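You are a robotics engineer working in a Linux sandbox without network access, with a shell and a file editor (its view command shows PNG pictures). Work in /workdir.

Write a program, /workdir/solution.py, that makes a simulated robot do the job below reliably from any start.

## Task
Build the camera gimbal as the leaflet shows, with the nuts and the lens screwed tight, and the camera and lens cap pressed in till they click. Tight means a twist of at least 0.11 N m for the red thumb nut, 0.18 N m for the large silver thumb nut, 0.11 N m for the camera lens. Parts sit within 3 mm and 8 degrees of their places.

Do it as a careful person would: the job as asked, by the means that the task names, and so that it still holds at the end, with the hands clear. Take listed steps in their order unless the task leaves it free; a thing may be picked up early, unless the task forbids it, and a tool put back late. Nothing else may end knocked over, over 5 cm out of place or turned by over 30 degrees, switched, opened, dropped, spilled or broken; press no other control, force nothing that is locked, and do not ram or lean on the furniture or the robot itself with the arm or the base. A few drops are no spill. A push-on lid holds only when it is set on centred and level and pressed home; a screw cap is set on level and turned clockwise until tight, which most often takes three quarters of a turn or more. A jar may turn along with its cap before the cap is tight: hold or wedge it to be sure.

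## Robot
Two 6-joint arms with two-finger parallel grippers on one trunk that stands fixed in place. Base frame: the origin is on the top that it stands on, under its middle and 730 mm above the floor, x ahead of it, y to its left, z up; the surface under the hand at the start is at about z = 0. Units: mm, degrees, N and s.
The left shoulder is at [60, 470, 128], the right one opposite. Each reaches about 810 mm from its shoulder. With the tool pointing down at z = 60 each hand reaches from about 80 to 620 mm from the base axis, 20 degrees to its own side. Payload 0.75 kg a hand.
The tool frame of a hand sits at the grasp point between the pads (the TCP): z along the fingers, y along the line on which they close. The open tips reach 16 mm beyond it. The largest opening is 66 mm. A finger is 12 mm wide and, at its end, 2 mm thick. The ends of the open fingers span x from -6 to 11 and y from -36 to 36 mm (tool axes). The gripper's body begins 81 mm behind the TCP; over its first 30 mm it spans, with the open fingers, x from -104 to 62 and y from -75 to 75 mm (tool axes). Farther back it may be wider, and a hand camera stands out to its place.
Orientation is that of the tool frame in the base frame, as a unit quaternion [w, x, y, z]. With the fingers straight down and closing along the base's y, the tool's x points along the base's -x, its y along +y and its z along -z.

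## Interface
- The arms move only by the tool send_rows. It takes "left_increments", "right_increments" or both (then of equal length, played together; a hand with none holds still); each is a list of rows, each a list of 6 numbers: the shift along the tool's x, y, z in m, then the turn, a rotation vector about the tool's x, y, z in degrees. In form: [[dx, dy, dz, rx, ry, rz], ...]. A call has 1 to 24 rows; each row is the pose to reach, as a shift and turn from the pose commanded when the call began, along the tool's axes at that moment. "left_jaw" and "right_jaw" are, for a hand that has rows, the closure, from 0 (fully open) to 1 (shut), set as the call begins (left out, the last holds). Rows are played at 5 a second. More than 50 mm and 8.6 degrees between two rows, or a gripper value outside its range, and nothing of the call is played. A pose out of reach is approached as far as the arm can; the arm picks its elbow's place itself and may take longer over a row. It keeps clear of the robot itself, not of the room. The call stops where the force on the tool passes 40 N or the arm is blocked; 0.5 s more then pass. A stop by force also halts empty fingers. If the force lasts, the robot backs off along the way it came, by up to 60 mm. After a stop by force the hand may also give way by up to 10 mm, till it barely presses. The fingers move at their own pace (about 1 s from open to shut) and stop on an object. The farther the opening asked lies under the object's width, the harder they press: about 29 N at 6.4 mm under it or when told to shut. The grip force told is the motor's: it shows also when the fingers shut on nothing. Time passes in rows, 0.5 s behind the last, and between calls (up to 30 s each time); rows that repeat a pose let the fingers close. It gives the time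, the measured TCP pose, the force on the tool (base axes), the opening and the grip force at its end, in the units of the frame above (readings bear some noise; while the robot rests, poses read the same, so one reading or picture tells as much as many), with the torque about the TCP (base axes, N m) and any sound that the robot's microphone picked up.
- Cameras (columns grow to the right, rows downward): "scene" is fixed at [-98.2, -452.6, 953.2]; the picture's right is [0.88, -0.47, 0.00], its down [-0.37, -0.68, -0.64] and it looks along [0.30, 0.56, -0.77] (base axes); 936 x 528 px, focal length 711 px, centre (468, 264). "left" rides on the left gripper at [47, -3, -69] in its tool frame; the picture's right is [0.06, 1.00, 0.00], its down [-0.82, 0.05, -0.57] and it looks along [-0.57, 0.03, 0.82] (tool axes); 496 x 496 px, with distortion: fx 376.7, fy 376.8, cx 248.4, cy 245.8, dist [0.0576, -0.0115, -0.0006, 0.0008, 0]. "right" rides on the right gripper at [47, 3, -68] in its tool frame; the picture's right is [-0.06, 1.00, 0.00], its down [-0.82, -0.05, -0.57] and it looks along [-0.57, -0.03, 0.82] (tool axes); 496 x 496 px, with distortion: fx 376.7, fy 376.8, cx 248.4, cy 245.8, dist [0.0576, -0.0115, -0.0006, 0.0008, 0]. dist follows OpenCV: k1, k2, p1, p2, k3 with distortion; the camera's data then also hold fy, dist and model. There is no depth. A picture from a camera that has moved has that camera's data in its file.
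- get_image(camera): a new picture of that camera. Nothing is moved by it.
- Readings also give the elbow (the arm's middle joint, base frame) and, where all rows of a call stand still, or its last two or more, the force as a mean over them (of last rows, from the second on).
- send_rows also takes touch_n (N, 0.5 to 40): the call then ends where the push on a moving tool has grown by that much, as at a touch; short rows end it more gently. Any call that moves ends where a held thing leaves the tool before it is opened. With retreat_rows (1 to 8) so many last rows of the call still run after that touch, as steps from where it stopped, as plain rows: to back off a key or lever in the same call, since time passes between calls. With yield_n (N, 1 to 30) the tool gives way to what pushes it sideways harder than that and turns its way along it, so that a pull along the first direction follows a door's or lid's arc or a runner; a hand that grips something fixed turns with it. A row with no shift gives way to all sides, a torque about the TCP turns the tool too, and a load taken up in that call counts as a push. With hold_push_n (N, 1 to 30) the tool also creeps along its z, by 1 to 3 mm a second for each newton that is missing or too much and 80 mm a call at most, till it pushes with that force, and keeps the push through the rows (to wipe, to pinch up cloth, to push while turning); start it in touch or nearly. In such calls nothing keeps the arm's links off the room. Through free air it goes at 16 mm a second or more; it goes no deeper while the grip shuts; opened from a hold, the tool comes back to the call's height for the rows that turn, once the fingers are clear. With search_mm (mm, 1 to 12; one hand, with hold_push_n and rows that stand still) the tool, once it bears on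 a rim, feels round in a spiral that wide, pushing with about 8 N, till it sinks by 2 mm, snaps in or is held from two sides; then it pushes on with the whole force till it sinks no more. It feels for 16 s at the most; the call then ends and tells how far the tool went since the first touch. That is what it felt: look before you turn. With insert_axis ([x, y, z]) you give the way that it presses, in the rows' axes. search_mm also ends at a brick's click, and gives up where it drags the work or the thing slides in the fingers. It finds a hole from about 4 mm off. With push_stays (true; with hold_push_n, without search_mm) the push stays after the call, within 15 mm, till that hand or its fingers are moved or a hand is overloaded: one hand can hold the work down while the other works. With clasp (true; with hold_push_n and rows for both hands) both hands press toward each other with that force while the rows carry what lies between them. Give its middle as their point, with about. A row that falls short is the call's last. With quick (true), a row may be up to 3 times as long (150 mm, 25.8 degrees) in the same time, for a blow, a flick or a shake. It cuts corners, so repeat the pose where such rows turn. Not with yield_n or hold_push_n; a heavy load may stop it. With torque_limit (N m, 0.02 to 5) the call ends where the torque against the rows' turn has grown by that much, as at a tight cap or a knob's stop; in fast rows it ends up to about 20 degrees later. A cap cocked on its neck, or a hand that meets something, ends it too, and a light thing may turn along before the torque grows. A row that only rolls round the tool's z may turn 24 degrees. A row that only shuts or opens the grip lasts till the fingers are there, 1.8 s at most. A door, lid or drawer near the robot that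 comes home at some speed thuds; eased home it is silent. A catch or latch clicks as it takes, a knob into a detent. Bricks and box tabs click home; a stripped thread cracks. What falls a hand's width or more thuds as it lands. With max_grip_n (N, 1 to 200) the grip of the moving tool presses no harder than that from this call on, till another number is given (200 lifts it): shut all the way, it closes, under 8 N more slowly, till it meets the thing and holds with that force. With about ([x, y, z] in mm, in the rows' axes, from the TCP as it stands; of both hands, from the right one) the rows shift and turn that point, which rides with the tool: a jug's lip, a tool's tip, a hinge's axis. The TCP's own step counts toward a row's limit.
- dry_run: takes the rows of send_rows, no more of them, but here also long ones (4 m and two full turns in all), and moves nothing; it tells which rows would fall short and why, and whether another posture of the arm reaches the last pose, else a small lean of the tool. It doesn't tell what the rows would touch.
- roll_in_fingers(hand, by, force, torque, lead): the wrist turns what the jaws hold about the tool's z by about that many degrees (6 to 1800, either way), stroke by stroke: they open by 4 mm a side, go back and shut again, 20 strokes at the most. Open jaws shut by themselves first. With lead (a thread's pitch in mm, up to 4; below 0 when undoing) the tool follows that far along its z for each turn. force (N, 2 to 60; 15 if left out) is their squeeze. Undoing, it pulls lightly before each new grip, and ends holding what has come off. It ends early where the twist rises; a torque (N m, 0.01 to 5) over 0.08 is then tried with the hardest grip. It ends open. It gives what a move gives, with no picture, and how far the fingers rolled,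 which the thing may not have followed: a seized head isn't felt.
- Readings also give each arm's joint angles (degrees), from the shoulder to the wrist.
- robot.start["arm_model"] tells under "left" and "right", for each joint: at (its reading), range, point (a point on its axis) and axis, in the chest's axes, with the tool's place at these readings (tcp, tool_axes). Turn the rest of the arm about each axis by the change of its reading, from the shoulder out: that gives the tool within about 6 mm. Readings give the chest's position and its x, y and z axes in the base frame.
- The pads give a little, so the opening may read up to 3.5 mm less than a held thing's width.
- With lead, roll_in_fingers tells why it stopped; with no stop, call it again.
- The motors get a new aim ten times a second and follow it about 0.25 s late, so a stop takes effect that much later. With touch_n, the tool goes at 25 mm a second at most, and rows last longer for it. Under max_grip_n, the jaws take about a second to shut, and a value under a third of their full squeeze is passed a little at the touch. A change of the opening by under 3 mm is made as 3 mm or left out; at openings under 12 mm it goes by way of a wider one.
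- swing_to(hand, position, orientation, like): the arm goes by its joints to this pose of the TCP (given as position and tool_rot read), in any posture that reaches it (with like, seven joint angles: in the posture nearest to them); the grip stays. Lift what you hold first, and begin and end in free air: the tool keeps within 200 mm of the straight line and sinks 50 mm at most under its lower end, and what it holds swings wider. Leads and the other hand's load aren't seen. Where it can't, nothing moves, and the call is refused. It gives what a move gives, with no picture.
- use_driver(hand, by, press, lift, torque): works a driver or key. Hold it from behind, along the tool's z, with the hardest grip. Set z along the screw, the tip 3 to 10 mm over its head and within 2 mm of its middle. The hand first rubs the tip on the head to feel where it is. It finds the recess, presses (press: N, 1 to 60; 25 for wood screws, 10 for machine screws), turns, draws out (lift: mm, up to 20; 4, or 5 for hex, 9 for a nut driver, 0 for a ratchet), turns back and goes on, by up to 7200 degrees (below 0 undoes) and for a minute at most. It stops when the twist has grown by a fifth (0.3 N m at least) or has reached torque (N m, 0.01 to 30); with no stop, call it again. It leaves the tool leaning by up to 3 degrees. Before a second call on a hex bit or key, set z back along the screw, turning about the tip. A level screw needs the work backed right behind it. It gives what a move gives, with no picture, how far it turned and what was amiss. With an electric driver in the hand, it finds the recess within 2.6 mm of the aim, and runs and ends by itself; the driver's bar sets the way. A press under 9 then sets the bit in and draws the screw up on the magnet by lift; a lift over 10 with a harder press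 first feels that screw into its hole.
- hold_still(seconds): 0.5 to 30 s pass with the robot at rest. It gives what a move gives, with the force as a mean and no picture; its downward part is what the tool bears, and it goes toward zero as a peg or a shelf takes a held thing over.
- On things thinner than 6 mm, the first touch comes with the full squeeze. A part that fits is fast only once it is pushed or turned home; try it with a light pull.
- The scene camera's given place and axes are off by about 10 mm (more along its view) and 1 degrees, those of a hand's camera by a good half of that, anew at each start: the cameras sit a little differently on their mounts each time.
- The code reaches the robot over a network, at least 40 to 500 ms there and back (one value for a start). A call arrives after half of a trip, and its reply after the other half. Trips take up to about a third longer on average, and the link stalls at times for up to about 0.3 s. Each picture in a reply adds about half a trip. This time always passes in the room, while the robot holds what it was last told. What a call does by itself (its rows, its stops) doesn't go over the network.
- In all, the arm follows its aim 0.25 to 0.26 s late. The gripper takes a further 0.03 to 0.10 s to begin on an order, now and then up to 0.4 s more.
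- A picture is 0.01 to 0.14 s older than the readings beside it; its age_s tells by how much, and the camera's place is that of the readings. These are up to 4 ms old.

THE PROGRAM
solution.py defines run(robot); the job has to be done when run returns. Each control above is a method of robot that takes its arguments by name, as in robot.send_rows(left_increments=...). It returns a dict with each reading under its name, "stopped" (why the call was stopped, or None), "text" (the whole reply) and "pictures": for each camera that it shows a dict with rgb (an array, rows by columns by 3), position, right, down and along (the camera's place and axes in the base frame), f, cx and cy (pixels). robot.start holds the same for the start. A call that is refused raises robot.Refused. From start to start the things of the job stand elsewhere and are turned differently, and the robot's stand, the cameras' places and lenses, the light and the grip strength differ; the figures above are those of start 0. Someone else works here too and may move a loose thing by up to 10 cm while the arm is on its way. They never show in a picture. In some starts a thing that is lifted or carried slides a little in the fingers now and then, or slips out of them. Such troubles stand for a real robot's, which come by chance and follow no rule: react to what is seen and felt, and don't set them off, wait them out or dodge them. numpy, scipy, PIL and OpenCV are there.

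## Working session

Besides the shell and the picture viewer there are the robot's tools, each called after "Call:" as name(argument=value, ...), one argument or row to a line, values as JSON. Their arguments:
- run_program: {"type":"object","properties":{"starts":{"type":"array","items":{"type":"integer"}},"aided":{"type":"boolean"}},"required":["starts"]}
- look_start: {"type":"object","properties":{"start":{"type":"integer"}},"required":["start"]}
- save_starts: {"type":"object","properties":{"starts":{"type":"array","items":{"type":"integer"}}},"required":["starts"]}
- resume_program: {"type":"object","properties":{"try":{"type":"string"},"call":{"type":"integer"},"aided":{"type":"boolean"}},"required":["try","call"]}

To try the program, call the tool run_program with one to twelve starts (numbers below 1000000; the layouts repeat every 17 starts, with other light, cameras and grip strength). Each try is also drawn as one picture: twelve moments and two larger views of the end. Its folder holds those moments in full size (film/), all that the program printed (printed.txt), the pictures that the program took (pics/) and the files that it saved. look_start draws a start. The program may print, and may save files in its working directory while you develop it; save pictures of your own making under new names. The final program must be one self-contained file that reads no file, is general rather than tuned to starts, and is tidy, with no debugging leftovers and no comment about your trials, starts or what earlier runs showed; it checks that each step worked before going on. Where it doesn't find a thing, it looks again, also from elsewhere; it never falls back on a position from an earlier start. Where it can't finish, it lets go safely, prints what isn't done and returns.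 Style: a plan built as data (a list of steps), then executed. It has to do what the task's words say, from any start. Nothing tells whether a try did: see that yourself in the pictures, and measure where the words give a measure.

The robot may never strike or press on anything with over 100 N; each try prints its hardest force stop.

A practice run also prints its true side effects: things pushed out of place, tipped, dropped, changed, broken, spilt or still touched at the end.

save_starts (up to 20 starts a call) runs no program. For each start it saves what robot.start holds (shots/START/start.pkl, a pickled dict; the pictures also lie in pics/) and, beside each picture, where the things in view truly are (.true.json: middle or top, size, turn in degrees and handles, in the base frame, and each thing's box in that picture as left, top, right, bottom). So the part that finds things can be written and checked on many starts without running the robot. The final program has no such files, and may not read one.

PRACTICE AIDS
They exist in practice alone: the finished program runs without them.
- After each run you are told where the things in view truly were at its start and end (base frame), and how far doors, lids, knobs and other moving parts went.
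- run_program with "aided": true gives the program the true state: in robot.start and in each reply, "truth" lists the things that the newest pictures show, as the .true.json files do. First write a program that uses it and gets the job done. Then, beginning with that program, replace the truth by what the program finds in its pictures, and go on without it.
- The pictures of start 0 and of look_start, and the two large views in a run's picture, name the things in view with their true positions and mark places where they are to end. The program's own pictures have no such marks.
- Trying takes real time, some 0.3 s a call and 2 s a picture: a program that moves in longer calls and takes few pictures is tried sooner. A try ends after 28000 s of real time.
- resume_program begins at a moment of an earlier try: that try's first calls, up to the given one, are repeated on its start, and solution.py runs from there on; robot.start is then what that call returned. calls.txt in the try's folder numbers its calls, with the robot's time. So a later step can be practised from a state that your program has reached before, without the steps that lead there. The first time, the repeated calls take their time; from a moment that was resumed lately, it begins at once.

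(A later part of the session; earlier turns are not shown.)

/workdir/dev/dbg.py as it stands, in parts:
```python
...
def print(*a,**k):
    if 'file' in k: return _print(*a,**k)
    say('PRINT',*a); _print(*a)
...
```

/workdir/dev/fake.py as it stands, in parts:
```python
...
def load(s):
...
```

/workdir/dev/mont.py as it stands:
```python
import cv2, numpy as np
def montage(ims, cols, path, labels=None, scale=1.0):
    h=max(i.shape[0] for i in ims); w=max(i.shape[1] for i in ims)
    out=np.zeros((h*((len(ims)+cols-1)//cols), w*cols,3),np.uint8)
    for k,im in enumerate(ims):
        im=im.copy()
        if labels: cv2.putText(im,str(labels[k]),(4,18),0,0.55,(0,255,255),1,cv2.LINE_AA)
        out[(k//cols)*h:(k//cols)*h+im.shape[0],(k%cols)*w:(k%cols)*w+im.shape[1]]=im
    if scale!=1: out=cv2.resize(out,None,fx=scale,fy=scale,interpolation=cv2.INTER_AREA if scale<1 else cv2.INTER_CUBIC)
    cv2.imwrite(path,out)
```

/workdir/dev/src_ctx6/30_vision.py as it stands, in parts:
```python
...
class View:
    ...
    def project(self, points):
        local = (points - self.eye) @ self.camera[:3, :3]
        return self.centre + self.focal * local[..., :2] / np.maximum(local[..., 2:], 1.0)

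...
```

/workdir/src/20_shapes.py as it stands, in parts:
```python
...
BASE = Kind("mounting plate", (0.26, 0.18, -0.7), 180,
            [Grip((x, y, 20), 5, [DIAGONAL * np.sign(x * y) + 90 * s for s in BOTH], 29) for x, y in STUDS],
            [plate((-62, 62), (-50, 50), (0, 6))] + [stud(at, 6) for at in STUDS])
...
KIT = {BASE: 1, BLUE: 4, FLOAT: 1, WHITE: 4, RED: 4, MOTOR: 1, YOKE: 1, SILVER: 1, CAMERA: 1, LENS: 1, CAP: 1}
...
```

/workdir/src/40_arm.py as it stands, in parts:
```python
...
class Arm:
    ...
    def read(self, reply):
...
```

```bash
cd /workdir; cat dev/fake.py; ls runs/043_start13 runs/043_start13/views
```

```text
# kinematic stand-in for the robot: tests the planner alone
import glob,os,sys,io,time,pickle
src=''.join(open(f).read() for f in sorted(glob.glob('/workdir/src/*.py')))
exec(src)
np.set_printoptions(suppress=True,precision=1,linewidth=220); cv2.setNumThreads(1)
KINDS={k.name:k for k in KIT}
class R: Refused=ZeroDivisionError
class Un(pickle.Unpickler):
    def persistent_load(s,k): return R if k=='robot' else BASE.grips if k=='grips' else globals()[k[6:]] if k.startswith('class ') else KINDS[k]
    def find_class(s,m,n): return globals()[n] if n in('Bench','Arm','Part','Kind','Solid','Grip') else super().find_class(m,n)
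def load(s):
    fs=[]
    for pat in ([f'04[3-9]_start{s}',f'042_start{s}'] if s else ['033_start0']):
        fs=fs or [f for f in glob.glob(f'/workdir/runs/{pat}/ck/*.pkl')]
    f=min(fs,key=lambda p:int(os.path.basename(p)[:-4]))
    n,b,e=Un(open(f,'rb')).load()
    for k,v in dict(strays=[],setbacks=0,dice=np.random.default_rng(1),stack={},last_seen={}).items(): b.__dict__.setdefault(k,v)
    for a in b.arms: a.held=a.grip=None; a.set_errors(a.errors*(np.arange(17)>8)*(np.arange(17)<15))
    return b
EV=[]
def follow(s,path,opening=None,**o):
    for q in path:
        if not s.allows(q,6): EV.append('LIMIT %s %s'%(s.side,q)); break
    s.joints=s.aim=path[-1]
    if opening is not None: s.opening=opening
Arm.follow=follow
def settle(s,tool,*a,**k): s.joints=s.aim=s.joints_to(tool)
Arm.settle=settle; Arm.can_follow=lambda s,p:True; Arm.look=lambda s:None; Arm.relax=lambda s:None
def feel_down(s,f):
    if s.held and foot_height(s)<8 and foot_height(s)<5: s.joints=s.joints_to(raised(s.tool,-min(3,foot_height(s))))
    return True
Arm.feel_down=feel_down
def set_jaws(s,o,f=0): s.opening=o
Arm.set_jaws=set_jaws
def bear_down(s,f): s.clicked=True; return dict(stopped=None)
Arm.bear_down=bear_down
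def squeeze(arm,kind,grip): arm.opening=grip.width-1
def spot(*a,**k): pass
check_hold=confirm=spot
def find_axis(bench,view,at,*a): return standing(bench.gimbal.frame@pose((*at,0)))
def feel_in(arm,tool,entry,rest): arm.slide(tool); arm.slide(raised(tool,max(-4,rest-entry))); return True
def screw_tight(bench,fitting,seat,pitch,torque):
    arm, kind, grip = bench.builder, fitting.kind, fitting.kind.grips[0]
    axis=inspect(bench, fitting.at, bench.gimbal.kind.height + 30, None)
    start,last=free_sweep(bench,fitting,pose(axis[:3, 3] + [0, 0, seat + grip.tips[2] + TIPS[2]], tool_rotation(0)),grip.width+7)
    travel(bench, arm, raised(start, kind.height + 15), opening=grip.width+7); arm.slide(start); arm.slide(raised(start,50))
    bench.enter(fitting.name, Part(kind, pose((*fitting.at, seat))))
_pu=pick_up
def pick_up(bench,arm,part,grasp):
    EV.append('%s%s%s'%(part.kind.name[:3],arm.side[0].upper(),grasp.lean or '')); _pu(bench,arm,part,grasp)
_print=print
def print(*a): EV.append(' '.join(map(str,a)))
if __name__=='__main__':
    for s in map(int,sys.argv[1:]):
        b=load(s); EV.clear(); t=time.process_time(); TRIES=3; ok=True
        for step in make_plan()[1:]+[Step('away',withdraw,[])]:
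            if not attempt(b,step,(Setback,)): ok=False; break
        _print(s,'OK' if ok else 'FAIL','%.0fs'%(time.process_time()-t),b.gimbal.frame[:2,3],len([e for e in EV if len(e)<9]),' '.join(e for e in EV if e[-1]!='L' ),flush=True)
runs/043_start13:
calls.txt
ck
film
film.png
fits
log.txt
pics
printed.txt
sends.pkl
solution.py
views

runs/043_start13/views:
0155.pkl
0159.pkl
0166.pkl
0170.pkl
0176.pkl
0180.pkl
0186.pkl
0192.pkl
0210.pkl
0214.pkl
0218.pkl
0235.pkl
0239.pkl
0243.pkl
0260.pkl
0264.pkl
0269.pkl
0289.pkl
0293.pkl
0297.pkl
0314.pkl
0319.pkl
0323.pkl
0340.pkl
0344.pkl
0348.pkl
0393.pkl
0463.pkl
0467.pkl
0471.pkl
0475.pkl
0480.pkl
0484.pkl
0489.pkl
0493.pkl
0497.pkl
0502.pkl
0508.pkl
0513.pkl
0517.pkl
0558.pkl
0562.pkl
0566.pkl
0607.pkl
0611.pkl
0615.pkl
0658.pkl
0662.pkl
0666.pkl
0685.pkl
0689.pkl
0693.pkl
0736.pkl
0741.pkl
0745.pkl
0761.pkl
0765.pkl
0769.pkl
```

```bash
cd /workdir && cat > dev/vw.py <<'E'
# loads kept views: from vw import *; v,truth,tag,parts=loadv('043_start13',463)
import glob,os,sys,pickle
exec(''.join(open(f).read() for f in sorted(glob.glob('/workdir/src/*.py'))))
np.set_printoptions(suppress=True,precision=2,linewidth=220); cv2.setNumThreads(1)
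def pname(k): return k.name+('/%d'%k.upright.postures.index(k) if k is not k.upright and k in k.upright.postures else '')
KINDS={pname(p):p for k in KIT for p in k.postures}
class R: Refused=ZeroDivisionError
class Un(pickle.Unpickler):
    def persistent_load(s,k): return R if k=='robot' else BASE.grips if k=='grips' else globals()[k[6:]] if k.startswith('class ') else KINDS[k]
    def find_class(s,m,n): return globals()[n] if n in('Bench','Arm','Part','Kind','Solid','Grip','View') else super().find_class(m,n)
def loadv(run,n): return Un(open(f'/workdir/runs/{run}/views/{n:04d}.pkl','rb')).load()
def crop(v,p,r=40,size=240,label=''):
    u=v.project(np.array(p,float)); s=r*v.focal[0]/np.linalg.norm(np.array(p)-v.eye)
    M=np.array([[size/2/s,0,size/2-u[0]*size/2/s],[0,size/2/s,size/2-u[1]*size/2/s]])
    im=cv2.warpAffine((255*(v.rgb[:,:,::-1]/255.)**.7).astype(np.uint8),M,(size,size),flags=cv2.INTER_CUBIC)
    cv2.putText(im,label,(3,14),0,.45,(255,255,255),1); return im
def sheet(ims,cols,path='/workdir/view/a.png'):
    ims=ims+[np.zeros_like(ims[0])]*(-len(ims)%cols)
    cv2.imwrite(path,np.vstack([np.hstack(ims[i:i+cols]) for i in range(0,len(ims),cols)]))
E
cat > dev/t.py <<'E'
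exec(open('/workdir/dev/vw.py').read())
L=[('043_start13',393,(263,29,10)),('043_start13',463,(257,219,10)),('043_start13',467,(257,219,10)),('043_start13',517,(257,219,10)),('043_start14',511,(218,228,10)),('043_start14',515,(218,228,10)),
('043_start14',456,(128,200,6)),('043_start14',465,(128,200,6)),('043_start13',607,(432,457,15)),('043_start13',611,(432,457,15)),('043_start14',683,(299,508,15)),('043_start14',687,(299,508,15)),('043_start14',702,(299,508,15)),
('043_start13',662,(227,114,5)),('043_start14',748,(431,314,5)),('043_start14',752,(431,314,5)),('043_start14',786,(448,347,5)),('043_start14',825,(418,322,5))]
ims=[]
for r,n,p in L:
    v=loadv(r,n)[0]; ims.append(crop(v,p,34,220,r[-2:]+' %d'%n))
sheet(ims,6)
E
python3 dev/t.py
```

```text
(no output)
```

View /workdir/view/a.png

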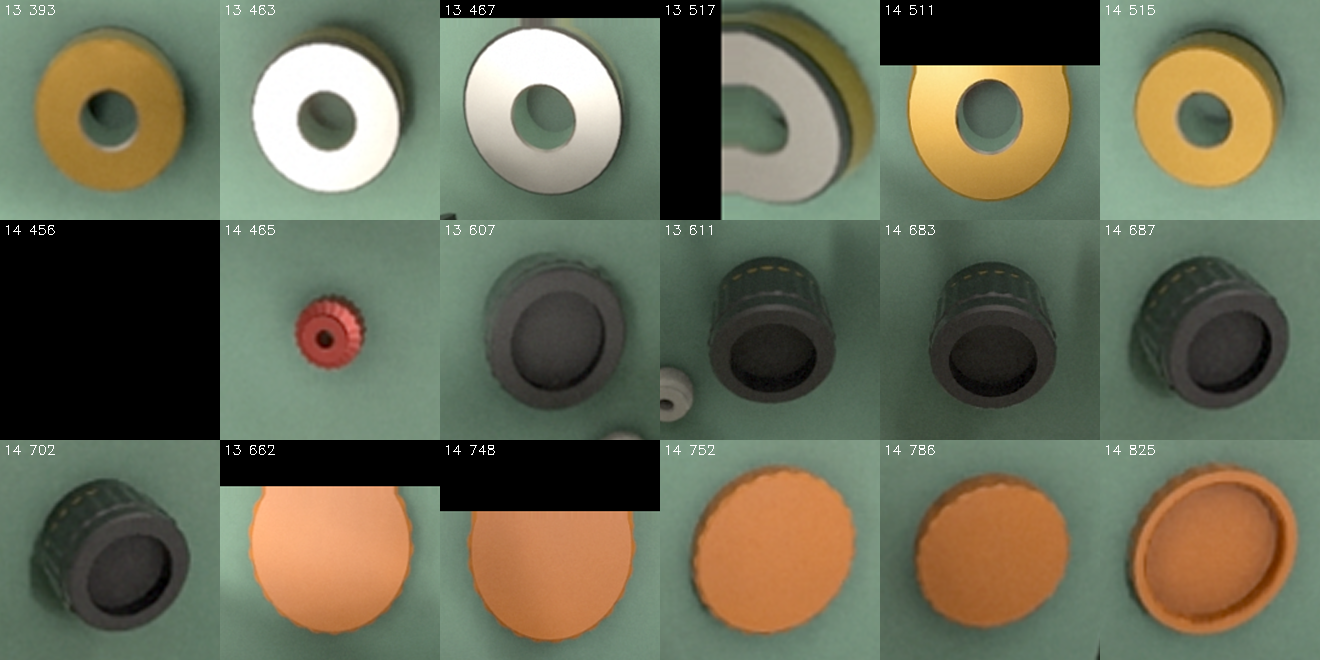

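```bash
cd /workdir && cat > dev/t.py <<'E'
exec(open('/workdir/dev/vw.py').read())
L=[('043_start13',260,(205,190,6)),('043_start13',264,(205,190,6)),('043_start13',269,(205,190,6)),('043_start13',340,(189,173,6)),('043_start13',348,(189,173,6)),('043_start14',465,(128,200,6)),
('043_start14',225,(253,233,10)),('043_start14',229,(253,233,10)),('043_start14',233,(253,233,10)),('043_start13',558,(329,315,7)),('043_start13',562,(329,315,7)),('043_start13',566,(329,315,7))]
ims=[]
for r,n,p in L:
    try: v=loadv(r,n)[0]; ims.append(crop(v,p,20,220,r[-2:]+' %d'%n))
    except Exception as e: print(r,n,e)
sheet(ims,6)
E
python3 dev/t.py; ls runs/043_start14/views | tr '\n' ' '; ls start0 start0/pics; grep -n "picked\|put down" runs/043_start14/log.txt | cut -c1-150 | sed -n 1,70p
```

```text
0156.pkl 0160.pkl 0164.pkl 0202.pkl 0206.pkl 0225.pkl 0229.pkl 0233.pkl 0273.pkl 0277.pkl 0281.pkl 0390.pkl 0394.pkl 0398.pkl 0456.pkl 0460.pkl 0465.pkl 0507.pkl 0511.pkl 0515.pkl 0575.pkl 0579.pkl 0583.pkl 0587.pkl 0679.pkl 0683.pkl 0687.pkl 0702.pkl 0744.pkl 0748.pkl 0752.pkl 0786.pkl 0825.pkl 0843.pkl 0847.pkl 0851.pkl 0898.pkl 0902.pkl 0907.pkl 0911.pkl 0915.pkl 0919.pkl 0925.pkl 0930.pkl 0934.pkl 0938.pkl 0942.pkl 0950.pkl 0954.pkl 0960.pkl 0966.pkl 0973.pkl 0977.pkl 0981.pkl 0986.pkl 0990.pkl 0994.pkl 1000.pkl 1007.pkl 1028.pkl 1032.pkl 1036.pkl start0:
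pics

start0/pics:
000_left.json
000_left.png
000_right.json
000_right.png
000_scene.json
000_scene.png
455:[148 248s]  picked blue damper by left lean 0 at [164. 236.] tcp [163.76 236.24  49.35] tilt 0.3 q6 2 w 16.8 Fz -2.6 Mz 0.01 part [163.52 236.98  
463:[173 280s]  picked blue damper by left lean -42 at [387. 347.] tcp [380.54 337.58  47.71] tilt 41.9 q6 52 w 16.8 Fz -3.6 Mz -0.07 part [385.84 347
466:[186 301s]  put down
470:[194 316s]  picked white damper by left lean 0 at [258.  89.] tcp [259.07  89.71  48.51] tilt 0.5 q6 2 w 16.7 Fz -2.3 Mz 0.0 part [258.59  90.67  
478:[217 347s]  picked red thumb nut by left lean 0 at [349. 240.] tcp [349.74 240.51  48.62] tilt 0.3 q6 2 w 18.9 Fz -2.3 Mz 0.02 part [349.09 241.  
486:[243 378s]  picked red thumb nut by left lean -42 at [252. 233.] tcp [259.91 243.14  49.45] tilt 41.8 q6 -47 w 18.7 Fz -2.6 Mz 0.06 part [253.58 2
489:[255 398s]  put down
493:[265 415s]  picked blue damper by left lean 0 at [407. 426.] tcp [408.4  425.39  49.54] tilt 0.2 q6 2 w 16.7 Fz -3.3 Mz -0.01 part [407.2  425.59 
501:[289 441s]  picked blue damper by left lean -42 at [418. 483.] tcp [414.04 471.03  48.08] tilt 41.5 q6 56 w 16.7 Fz -2.6 Mz -0.07 part [416.66 482
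504:[301 461s]  put down
508:[311 481s]  picked white damper by left lean 15 at [158. 287.] tcp [161.61 290.59  49.97] tilt 14.5 q6 117 w 16.3 Fz -3.2 Mz 0.05 part [159.15 289
511:[323 500s]  put down
514:[332 512s]  picked white damper by left lean 0 at [192. 177.] tcp [192.84 176.85  48.76] tilt 0.3 q6 2 w 16.7 Fz -3.2 Mz -0.01 part [192.43 177.84
518:[346 533s]  put down
521:[356 546s]  picked white damper by left lean 0 at [192. 175.] tcp [192.12 174.74  48.54] tilt 0.3 q6 17 w 16.2 Fz -2.7 Mz -0.02 part [191.83 176.0
525:[370 566s]  put down
528:[382 583s]  picked white damper by left lean 0 at [192. 176.] tcp [192.22 176.54  47.75] tilt 0.3 q6 -28 w 16.7 Fz -3.8 Mz 0.0 part [191.59 177.  
536:[406 611s]  picked white damper by left lean 0 at [357. 346.] tcp [357.07 343.39  51.19] tilt 0.1 q6 66 w 16.8 Fz -3.1 Mz -0.01 part [356.93 346.0
539:[418 630s]  put down
543:[428 645s]  picked white damper by left lean -42 at [167. 200.] tcp [169.15 189.24  44.53] tilt 42.2 q6 9 w 16.7 Fz -3.0 Mz -0.01 part [167.2  200
546:[440 666s]  put down
550:[448 680s]  picked red thumb nut by left lean 0 at [265. 248.] tcp [264.7  247.97  49.85] tilt 0.3 q6 2 w 19.0 Fz -3.3 Mz 0.0 part [264.28 248.45 
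558:[477 722s]  picked pan motor by right lean 0 at [ 456. -237.] tcp [ 456.11 -237.88   50.8 ] tilt 0.5 q6 -2 w 41.7 Fz -3.5 Mz 0.01 part [ 455.4  -2
561:[487 737s]  put down
564:[499 758s]  picked pan motor by left lean 0 at [240.  39.] tcp [239.6   39.56  50.15] tilt 0.4 q6 2 w 41.1 Fz -3.6 Mz 0.0 part [239.36  40.35  27.
574:[533 807s]  picked pan motor by left lean -42 at [219. 228.] tcp [228.07 226.81  46.73] tilt 41.9 q6 -22 w 41.7 Fz -3.0 Mz 0.04 part [218.7  229.0
577:[544 826s]  put down
581:[552 840s]  picked pan motor by left lean -42 at [265. 249.] tcp [259.58 239.03  56.63] tilt 41.8 q6 39 w 41.7 Fz -3.3 Mz -0.04 part [265.2  249.0
595:[595 896s]  picked silver thumb nut by left lean 0 at [174.  88.] tcp [174.36  88.35  47.31] tilt 0.1 q6 2 w 24.5 Fz -3.3 Mz 0.0 part [174.11  89.
599:[607 914s]  put down
602:[617 930s]  picked silver thumb nut by left lean 0 at [180.  91.] tcp [179.32  91.09  47.42] tilt 0.4 q6 62 w 24.8 Fz -2.2 Mz -0.03 part [179.82  
606:[630 954s]  put down
609:[640 968s]  picked silver thumb nut by left lean 0 at [180.  80.] tcp [181.09  80.83  48.34] tilt 0.2 q6 -88 w 24.8 Fz -2.6 Mz -0.01 part [180.35 
613:[652 990s]  picked lens by right lean 0 at [ 459. -159.] tcp [ 458.37 -160.61   51.97] tilt 0.7 q6 28 w 36.2 Fz -2.7 Mz 0.0 part [ 458.38 -160.81 
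617:[661 1004s]  put down
621:[671 1023s]  picked lens by left lean 0 at [252.  29.] tcp [251.97  28.96  54.86] tilt 0.5 q6 2 w 36.0 Fz -2.8 Mz 0.01 part [251.58  29.77  27.31]
640:[713 1089s]  picked lens cap by right lean 0 at [ 277. -169.] tcp [ 278.67 -168.63   48.47] tilt 0.3 q6 -2 w 42.5 Fz -2.6 Mz 0.05 part [ 277.9  -1
643:[723 1103s]  put down
646:[736 1126s]  picked lens cap by left lean 0 at [252.  27.] tcp [251.86  26.59  46.52] tilt 0.0 q6 2 w 42.8 Fz -2.7 Mz 0.0 part [251.54  27.3   28.
656:[763 1159s]  picked lens cap by left lean -42 at [431. 315.] tcp [441.25 319.53  42.51] tilt 41.9 q6 -30 w 42.7 Fz -3.0 Mz 0.02 part [431.51 315.7
669:[804 1229s]  picked lens cap by left lean -42 at [448. 347.] tcp [441.   339.68  46.41] tilt 41.1 q6 66 w 42.2 Fz -1.9 Mz -0.08 part [447.97 345.9
682:[835 1281s]  picked yoke by left lean 0 at [375.  85.] tcp [331.47  82.91  79.02] tilt 0.7 q6 38 w 9.0 Fz -2.4 Mz -0.03 part [374.15  85.51  27.44
689:[866 1329s]  picked camera by right lean 15 at [ 164. -139.] tcp [ 165.61 -139.62   62.88] tilt 15.0 q6 -121 w 43.5 Fz -4.2 Mz -0.05 part [ 164.34
692:[876 1345s]  put down
695:[890 1370s]  picked camera by left lean 0 at [252.  27.] tcp [249.83  26.11  61.42] tilt 0.8 q6 55 w 43.5 Fz -3.9 Mz 0.0 part [251.08  28.86  26.2
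712:[1020 1560s]  picked floating plate by left lean 0 at [431. 181.] tcp [434.16 181.77  56.74] tilt 0.3 q6 -34 w 13.8 Fz -3.9 Mz -0.01 part [430.48 
```

View /workdir/view/a.png

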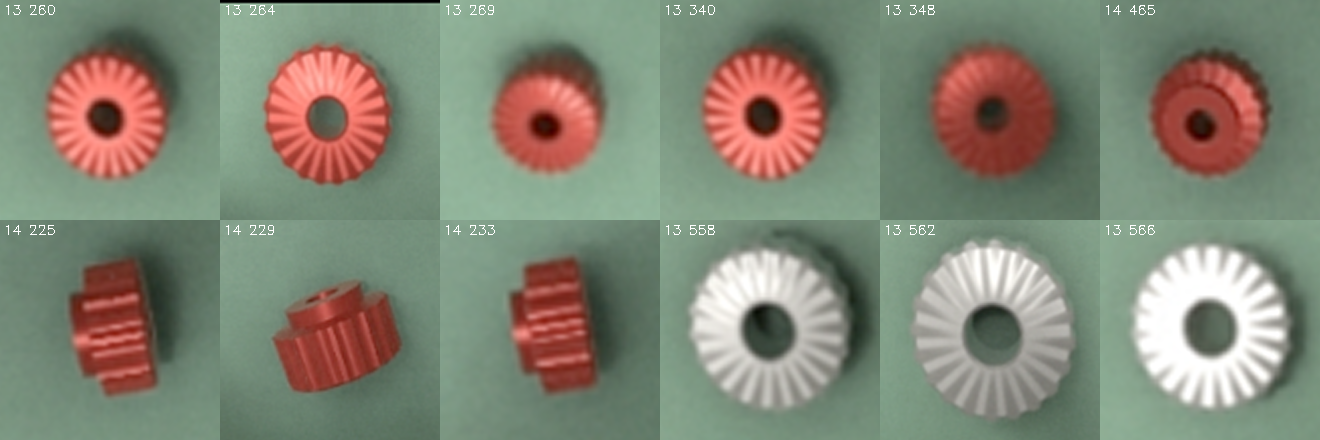

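```bash
cd /workdir && sed -n '606,712p' runs/043_start14/log.txt | grep -v "  dry\|settle" | cut -c1-190 | head -90; grep " parts " runs/043_start14/log.txt
```

```text
[630 954s]  put down
[636 959s]   fit spot q 0.70 n 86 at [180.45  79.53  -0.  ] moved [ 0.34  0.13 -0.  ] [0. 0. 0.]
[640 968s]  picked silver thumb nut by left lean 0 at [180.  80.] tcp [181.09  80.83  48.34] tilt 0.2 q6 -88 w 24.8 Fz -2.6 Mz -0.01 part [180.35  80.65  28.92]
[640 968s] PRINT drop no free way for the left hand
[646 979s]   fit spot q 0.59 n 174 at [ 459.47 -158.81   -0.  ] moved [-0.09  0.25  0.  ] [ 0. -0.  0.]
[652 990s]  picked lens by right lean 0 at [ 459. -159.] tcp [ 458.37 -160.61   51.97] tilt 0.7 q6 28 w 36.2 Fz -2.7 Mz 0.0 part [ 458.38 -160.81   25.75]
[658 1001s]   feel_down True 2 tcp [252.63  30.18  25.85] tilt 0.3 q6 -1 w 36.2 Fz 8.11 Mz 0.01 part [252.58  30.26  -0.36]
[661 1004s]   fit spot q 0.48 n 174 at [252.01  29.41  -0.  ] moved [-0.57 -0.84 -0.  ] [-0.  0. -0.]
[661 1004s]   fit spot q 0.48 n 174 at [252.    29.41  -0.  ] moved [-0.58 -0.84 -0.  ] [-0.  0.  0.]
[661 1004s]  put down
[666 1015s]   > send_rows {'left_jaw': 0.18181818181818177} ['heard: thud']
[667 1015s]   fit spot q 0.51 n 128 at [251.8   28.95   0.  ] moved [-0.21 -0.47  0.  ] [0. 0. 0.]
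[671 1023s]  picked lens by left lean 0 at [252.  29.] tcp [251.97  28.96  54.86] tilt 0.5 q6 2 w 36.0 Fz -2.8 Mz 0.01 part [251.58  29.77  27.31]
[683 1038s]  DROPPED lens 45 [300. 474.] []
[687 1042s]   fit <genexpr> q 0.52 n 182 at [298.63 508.25  -0.  ] moved [-1.74 -1.1  -0.  ] [ 0. -0.  0.]
[687 1042s]   fit <genexpr> q 0.52 n 182 at [299.02 508.31  -0.  ] moved [-1.36 -1.   -0.  ] [ 0. -0.  0.]
[687 1042s]   fit <genexpr> q 0.40 n 184 at [301.6  509.48  -0.  ] moved [ 0.03  1.   -0.  ] [ 0.   0.  -1.3]
[687 1042s]   fit <genexpr> q 0.40 n 184 at [301.6  509.48  -0.  ] moved [ 0.03  1.   -0.  ] [ 0.   0.  -1.3]
[687 1042s]   found lens/2 [299. 508.  15.] yaw 0 true []
[687 1042s]  search done lens True 4
[692 1053s]   fit spot q 0.38 n 176 at [299.09 508.63  -0.  ] moved [ 0.46  0.37 -0.  ] [ 0. -0.  0.]
[692 1053s]   fit spot q 0.38 n 176 at [299.09 508.63  -0.  ] moved [ 0.46  0.37 -0.  ] [ 0. -0.  0.]
[692 1053s] PRINT right the lens is not where it was
[702 1069s]   fit <genexpr> q 0.51 n 182 at [298.78 509.15  -0.  ] moved [-1.31 -0.98 -0.  ] [ 0. -0.  0.]
[702 1069s]   fit <genexpr> q 0.51 n 182 at [298.77 509.16  -0.  ] moved [-1.35 -0.97 -0.  ] [ 0. -0.  0.]
[702 1069s]   fit <genexpr> q 0.41 n 182 at [300.77 508.92  -0.  ] moved [-0.36 -0.21 -0.  ] [0.  0.  0.2]
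[702 1069s]   fit <genexpr> q 0.41 n 182 at [300.77 508.92  -0.  ] moved [-0.36 -0.22 -0.  ] [0.  0.  0.2]
[702 1069s]   found lens [299. 509.  15.] yaw 0 true []
[702 1069s]  search done lens True 5
[709 1082s]   fit spot q 0.93 n 96 at [ 277.21 -168.71    0.  ] moved [0.06 0.1  0.  ] [ 0. -0. -0.]
[713 1089s]  picked lens cap by right lean 0 at [ 277. -169.] tcp [ 278.67 -168.63   48.47] tilt 0.3 q6 -2 w 42.5 Fz -2.6 Mz 0.05 part [ 277.9  -169.56   29.08]
[720 1100s]   feel_down True 3 tcp [252.72  29.4   19.16] tilt 0.1 q6 -7 w 42.5 Fz 13.01 Mz 0.0 part [252.36  28.2   -0.24]
[723 1103s]   fit spot q 0.93 n 94 at [252.2   27.98   0.  ] moved [-0.16 -0.23  0.  ] [ 0. -0. -0.]
[723 1103s]  put down
[729 1114s]   fit spot q 0.90 n 96 at [252.12  26.96   0.  ] moved [-0.08 -1.02  0.  ] [ 0. -0. -0.]
[736 1126s]  picked lens cap by left lean 0 at [252.  27.] tcp [251.86  26.59  46.52] tilt 0.0 q6 2 w 42.8 Fz -2.7 Mz 0.0 part [251.54  27.3   28.28]
[748 1139s]  DROPPED lens cap 75 [444. 342.] []
[752 1142s]   fit <genexpr> q 0.30 n 104 at [431.08 313.64   0.  ] moved [-2.58  5.52  0.  ] [-0.  -0.  -2.3]
[752 1142s]   fit <genexpr> q 0.30 n 104 at [431.08 313.63   0.  ] moved [-2.58  5.52  0.  ] [-0.  -0.  -2.3]
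[752 1142s]   fit <genexpr> q 0.97 n 102 at [431.06 314.34   0.  ] moved [ 0.1  -0.29  0.  ] [ 0.  0. -0.]
[752 1142s]   fit <genexpr> q 0.97 n 102 at [431.06 314.34   0.  ] moved [ 0.1  -0.29  0.  ] [ 0.  0. -0.]
[752 1142s]   found lens cap/2 [431. 314.   5.] yaw -0 true []
[752 1142s]  search done lens cap True 4
[756 1146s]   fit spot q 0.90 n 96 at [431.38 314.7    0.  ] moved [0.32 0.35 0.  ] [-0.  0.  0.]
[763 1159s]  picked lens cap by left lean -42 at [431. 315.] tcp [441.25 319.53  42.51] tilt 41.9 q6 -30 w 42.7 Fz -3.0 Mz 0.02 part [431.51 315.71  25.56]
[774 1178s]   feel_down True 7 tcp [433.96 334.93  30.65] tilt 41.3 q6 -117 w 42.2 Fz 6.69 Mz 0.04 part [441.63 341.76  -2.94]
[777 1183s]   fit spot q 0.34 n 100 at [435.69 338.14  -0.  ] moved [-5.93 -3.63 -0.  ] [ 0. -0. -7.]
[777 1183s]   fit spot q 0.34 n 100 at [435.7  338.09  -0.  ] moved [-5.93 -3.68 -0.  ] [ 0.  -0.  -7.2]
[777 1183s] PRINT right the lens cap is not where it was
[786 1194s]   fit <genexpr> q 0.36 n 104 at [448.12 342.74  -0.  ] moved [-1.76  3.88 -0.  ] [-0.  -0.   0.3]
[786 1194s]   fit <genexpr> q 0.36 n 104 at [448.13 342.73  -0.  ] moved [-1.75  3.87 -0.  ] [-0.  -0.   0.3]
[786 1194s]   fit <genexpr> q 0.96 n 102 at [448.37 347.4    0.  ] moved [-0.1  -0.26  0.  ] [ 0.  0. -0.]
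[786 1194s]   fit <genexpr> q 0.96 n 102 at [448.37 347.4    0.  ] moved [-0.1  -0.26  0.  ] [ 0.  0. -0.]
[786 1194s]   found lens cap/2 [448. 347.   5.] yaw -0 true []
[786 1194s]  search done lens cap True 4
[791 1206s]   fit spot q 0.94 n 98 at [448.5  347.26   0.  ] moved [ 0.13 -0.14  0.  ] [ 0. -0.  0.]
[804 1229s]  picked lens cap by left lean -42 at [448. 347.] tcp [441.   339.68  46.41] tilt 41.1 q6 66 w 42.2 Fz -1.9 Mz -0.08 part [447.97 345.97  29.85]
[813 1246s]   feel_down True 4 tcp [434.8  334.81  33.11] tilt 42.0 q6 -117 w 42.2 Fz 5.79 Mz 0.01 part [442.5  341.48   0.53]
[816 1250s]   fit spot q 0.06 n 100 at [448.35 341.55   0.  ] moved [5.85 0.07 0.  ] [ 0.   0.  -3.3]
[816 1250s]   fit spot q 0.06 n 102 at [452.15 345.07   0.  ] moved [9.65 3.59 0.  ] [0. 0. 1.]
[816 1250s] PRINT right the lens cap is not where it was
[825 1261s]   fit <genexpr> q 0.49 n 104 at [420.25 319.1   -0.  ] moved [-1.32  3.65 -0.  ] [-0.  -0.  -0.6]
[825 1261s]   fit <genexpr> q 0.49 n 104 at [420.24 319.12  -0.  ] moved [-1.33  3.68 -0.  ] [-0.  -0.  -0.6]
[825 1261s]   fit <genexpr> q 0.96 n 102 at [418.04 321.91   0.  ] moved [ 0.04 -0.32  0.  ] [0. 0. 0.]
[825 1261s]   fit <genexpr> q 0.96 n 102 at [418.04 321.91   0.  ] moved [ 0.04 -0.32  0.  ] [0. 0. 0.]
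[825 1261s]   found lens cap [418. 322.   5.] yaw 0 true []
[825 1261s]  search done lens cap True 4
[830 1271s]   fit spot q 0.61 n 387 at [375.19  84.63   0.  ] moved [0.05 0.33 0.  ] [-0.  -0.   0.4]
[835 1281s]  picked yoke by left lean 0 at [375.  85.] tcp [331.47  82.91  79.02] tilt 0.7 q6 38 w 9.0 Fz -2.4 Mz -0.03 part [374.15  85.51  27.44]
[847 1296s]  DROPPED yoke 45 [492. 486.] [([490.0, 449.0, 33.0], 80.0, 0, [0.0, 66.0])]
[851 1299s]   fit <genexpr> q 0.61 n 613 at [484.57 454.32  -0.  ] moved [ 0.12 -1.96 -0.  ] [-0.   0.  -3.7]
[851 1299s]   found yoke [485. 454.  33.] yaw 80 true [([490.0, 449.0, 33.0], 80.0, 0, [0.0, 66.0])]
[851 1299s]  search done yoke True 4
[859 1316s]   fit spot q 0.79 n 236 at [ 164.33 -138.6    -0.  ] moved [-0.31  0.27 -0.  ] [-0.  0. -0.]
[866 1329s]  picked camera by right lean 15 at [ 164. -139.] tcp [ 165.61 -139.62   62.88] tilt 15.0 q6 -121 w 43.5 Fz -4.2 Mz -0.05 part [ 164.34 -139.8    28.24]
[873 1341s]   feel_down True 3 tcp [251.7   27.45  35.  ] tilt 14.1 q6 9 w 43.5 Fz 6.4 Mz 0.01 part [252.03  28.06   0.35]
[876 1345s]   fit spot q 0.77 n 237 at [252.39  28.2   -0.  ] moved [ 0.36  0.14 -0.  ] [ 0.  -0.   0.3]
[876 1345s]  put down
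[882 1355s]   fit spot q 0.74 n 232 at [251.57  27.22  -0.  ] moved [-0.83 -0.98 -0.  ] [-0.   0.  -0.1]
[890 1370s]  picked camera by left lean 0 at [252.  27.] tcp [249.83  26.11  61.42] tilt 0.8 q6 55 w 43.5 Fz -3.9 Mz 0.0 part [251.08  28.86  26.23]
[902 1383s]  DROPPED camera 75 [324. 414.] []
[907 1390s]   fit <genexpr> q 0.74 n 295 at [313.32 386.12  -0.  ] moved [-7.65 -7.25 -0.  ] [-0.  -0.  -6.6]
[911 1394s]   fit <genexpr> q 0.07 n 77 at [387.9  602.69  -0.  ] moved [ 6.02  3.68 -0.  ] [ 0.   0.  13.4]
[911 1394s]   fit <genexpr> q 0.13 n 207 at [338.49 383.81  -0.  ] moved [ 3.5 -5.9 -0. ] [-0.  -0.   2.3]
[915 1402s]   fit <genexpr> q 0.34 n 34 at [345.73 419.7    0.  ] moved [ 0.74 -0.31  0.  ] [ 0.  -0.  -5.2]
[915 1402s]   fit <genexpr> q 0.86 n 41 at [343.6  414.82  -0.  ] moved [-0.67 -2.98 -0.  ] [-0.  0. -0.]
[919 1405s]   fit <genexpr> q 0.69 n 306 at [313.22 386.23  -0.  ] moved [-2.63 -2.11 -0.  ] [ 0.  -0.  -6.8]
[919 1405s]   found camera [313. 386.  22.] yaw 161 true []
[919 1405s]  search done camera True 17
[990 1510s]   fit <genexpr> q 0.31 n 49 at [550.44 187.68  -0.  ] moved [-0.22 -7.11 -0.  ] [-0.  -0.  -1.9]
[140 236s]  parts [('lens cap', 277, -169), ('white damper', 300, -32), ('white damper', 288, -83), ('red thumb nut', 283, 133), ('silver thumb nut', 175, 89), ('white damper', 258, 90), ('red thumb nut', 349, 241), ('mounting plate', 396, -34), ('lens', 460, -159), ('pan motor', 456, -238), ('floating plate', 431, 182), ('camera', 165, -139), ('white damper', 158, 288), ('blue damper', 507, 78), ('blue damper', 533, 312), ('blue damper', 164, 237), ('blue damper', 262, 360), ('red thumb nut', 70, 139), ('yoke', 375, 84), ('red thumb nut', 500, 20)] missing []
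[140 236s] CHECKPOINT find the parts cpu 54
```

```bash
cd /workdir && cat dev/show.py; ls runs/043_start14/pics | head -5; python3 dev/show.py 043_start14 3 0.45 646 661 667 692 702 636
```

```text
import sys,cv2,glob,os
from mont import montage
run=glob.glob(f'runs/{sys.argv[1]}*')[0]; cols=int(sys.argv[2]); scale=float(sys.argv[3])
calls=[int(l.split()[0]) for l in open(run+'/calls.txt') if 'get_image' in l]; pics=sorted([p for p in glob.glob(run+'/pics/*.png') if int(os.path.basename(p).split('_')[0])>0],key=lambda p:int(os.path.basename(p).split('_')[0]))
P=dict(zip(calls[::-1],pics[::-1]))
if os.path.exists('view/a.png'): os.remove('view/a.png')
ims=[cv2.imread(f'{run}/fits/{int(n):04d}.jpg') if glob.glob(f'{run}/fits/{int(n):04d}.jpg') else cv2.resize((255*(cv2.imread(P[int(n)])/255.)**.7).astype('uint8'),None,fx=2,fy=2) for n in sys.argv[4:]]
montage([cv2.resize(i,None,fx=scale,fy=scale,interpolation=cv2.INTER_AREA) for i in ims],cols,'view/a.png',sys.argv[4:])
000_left.json
000_left.png
000_right.json
000_right.png
000_scene.json
```

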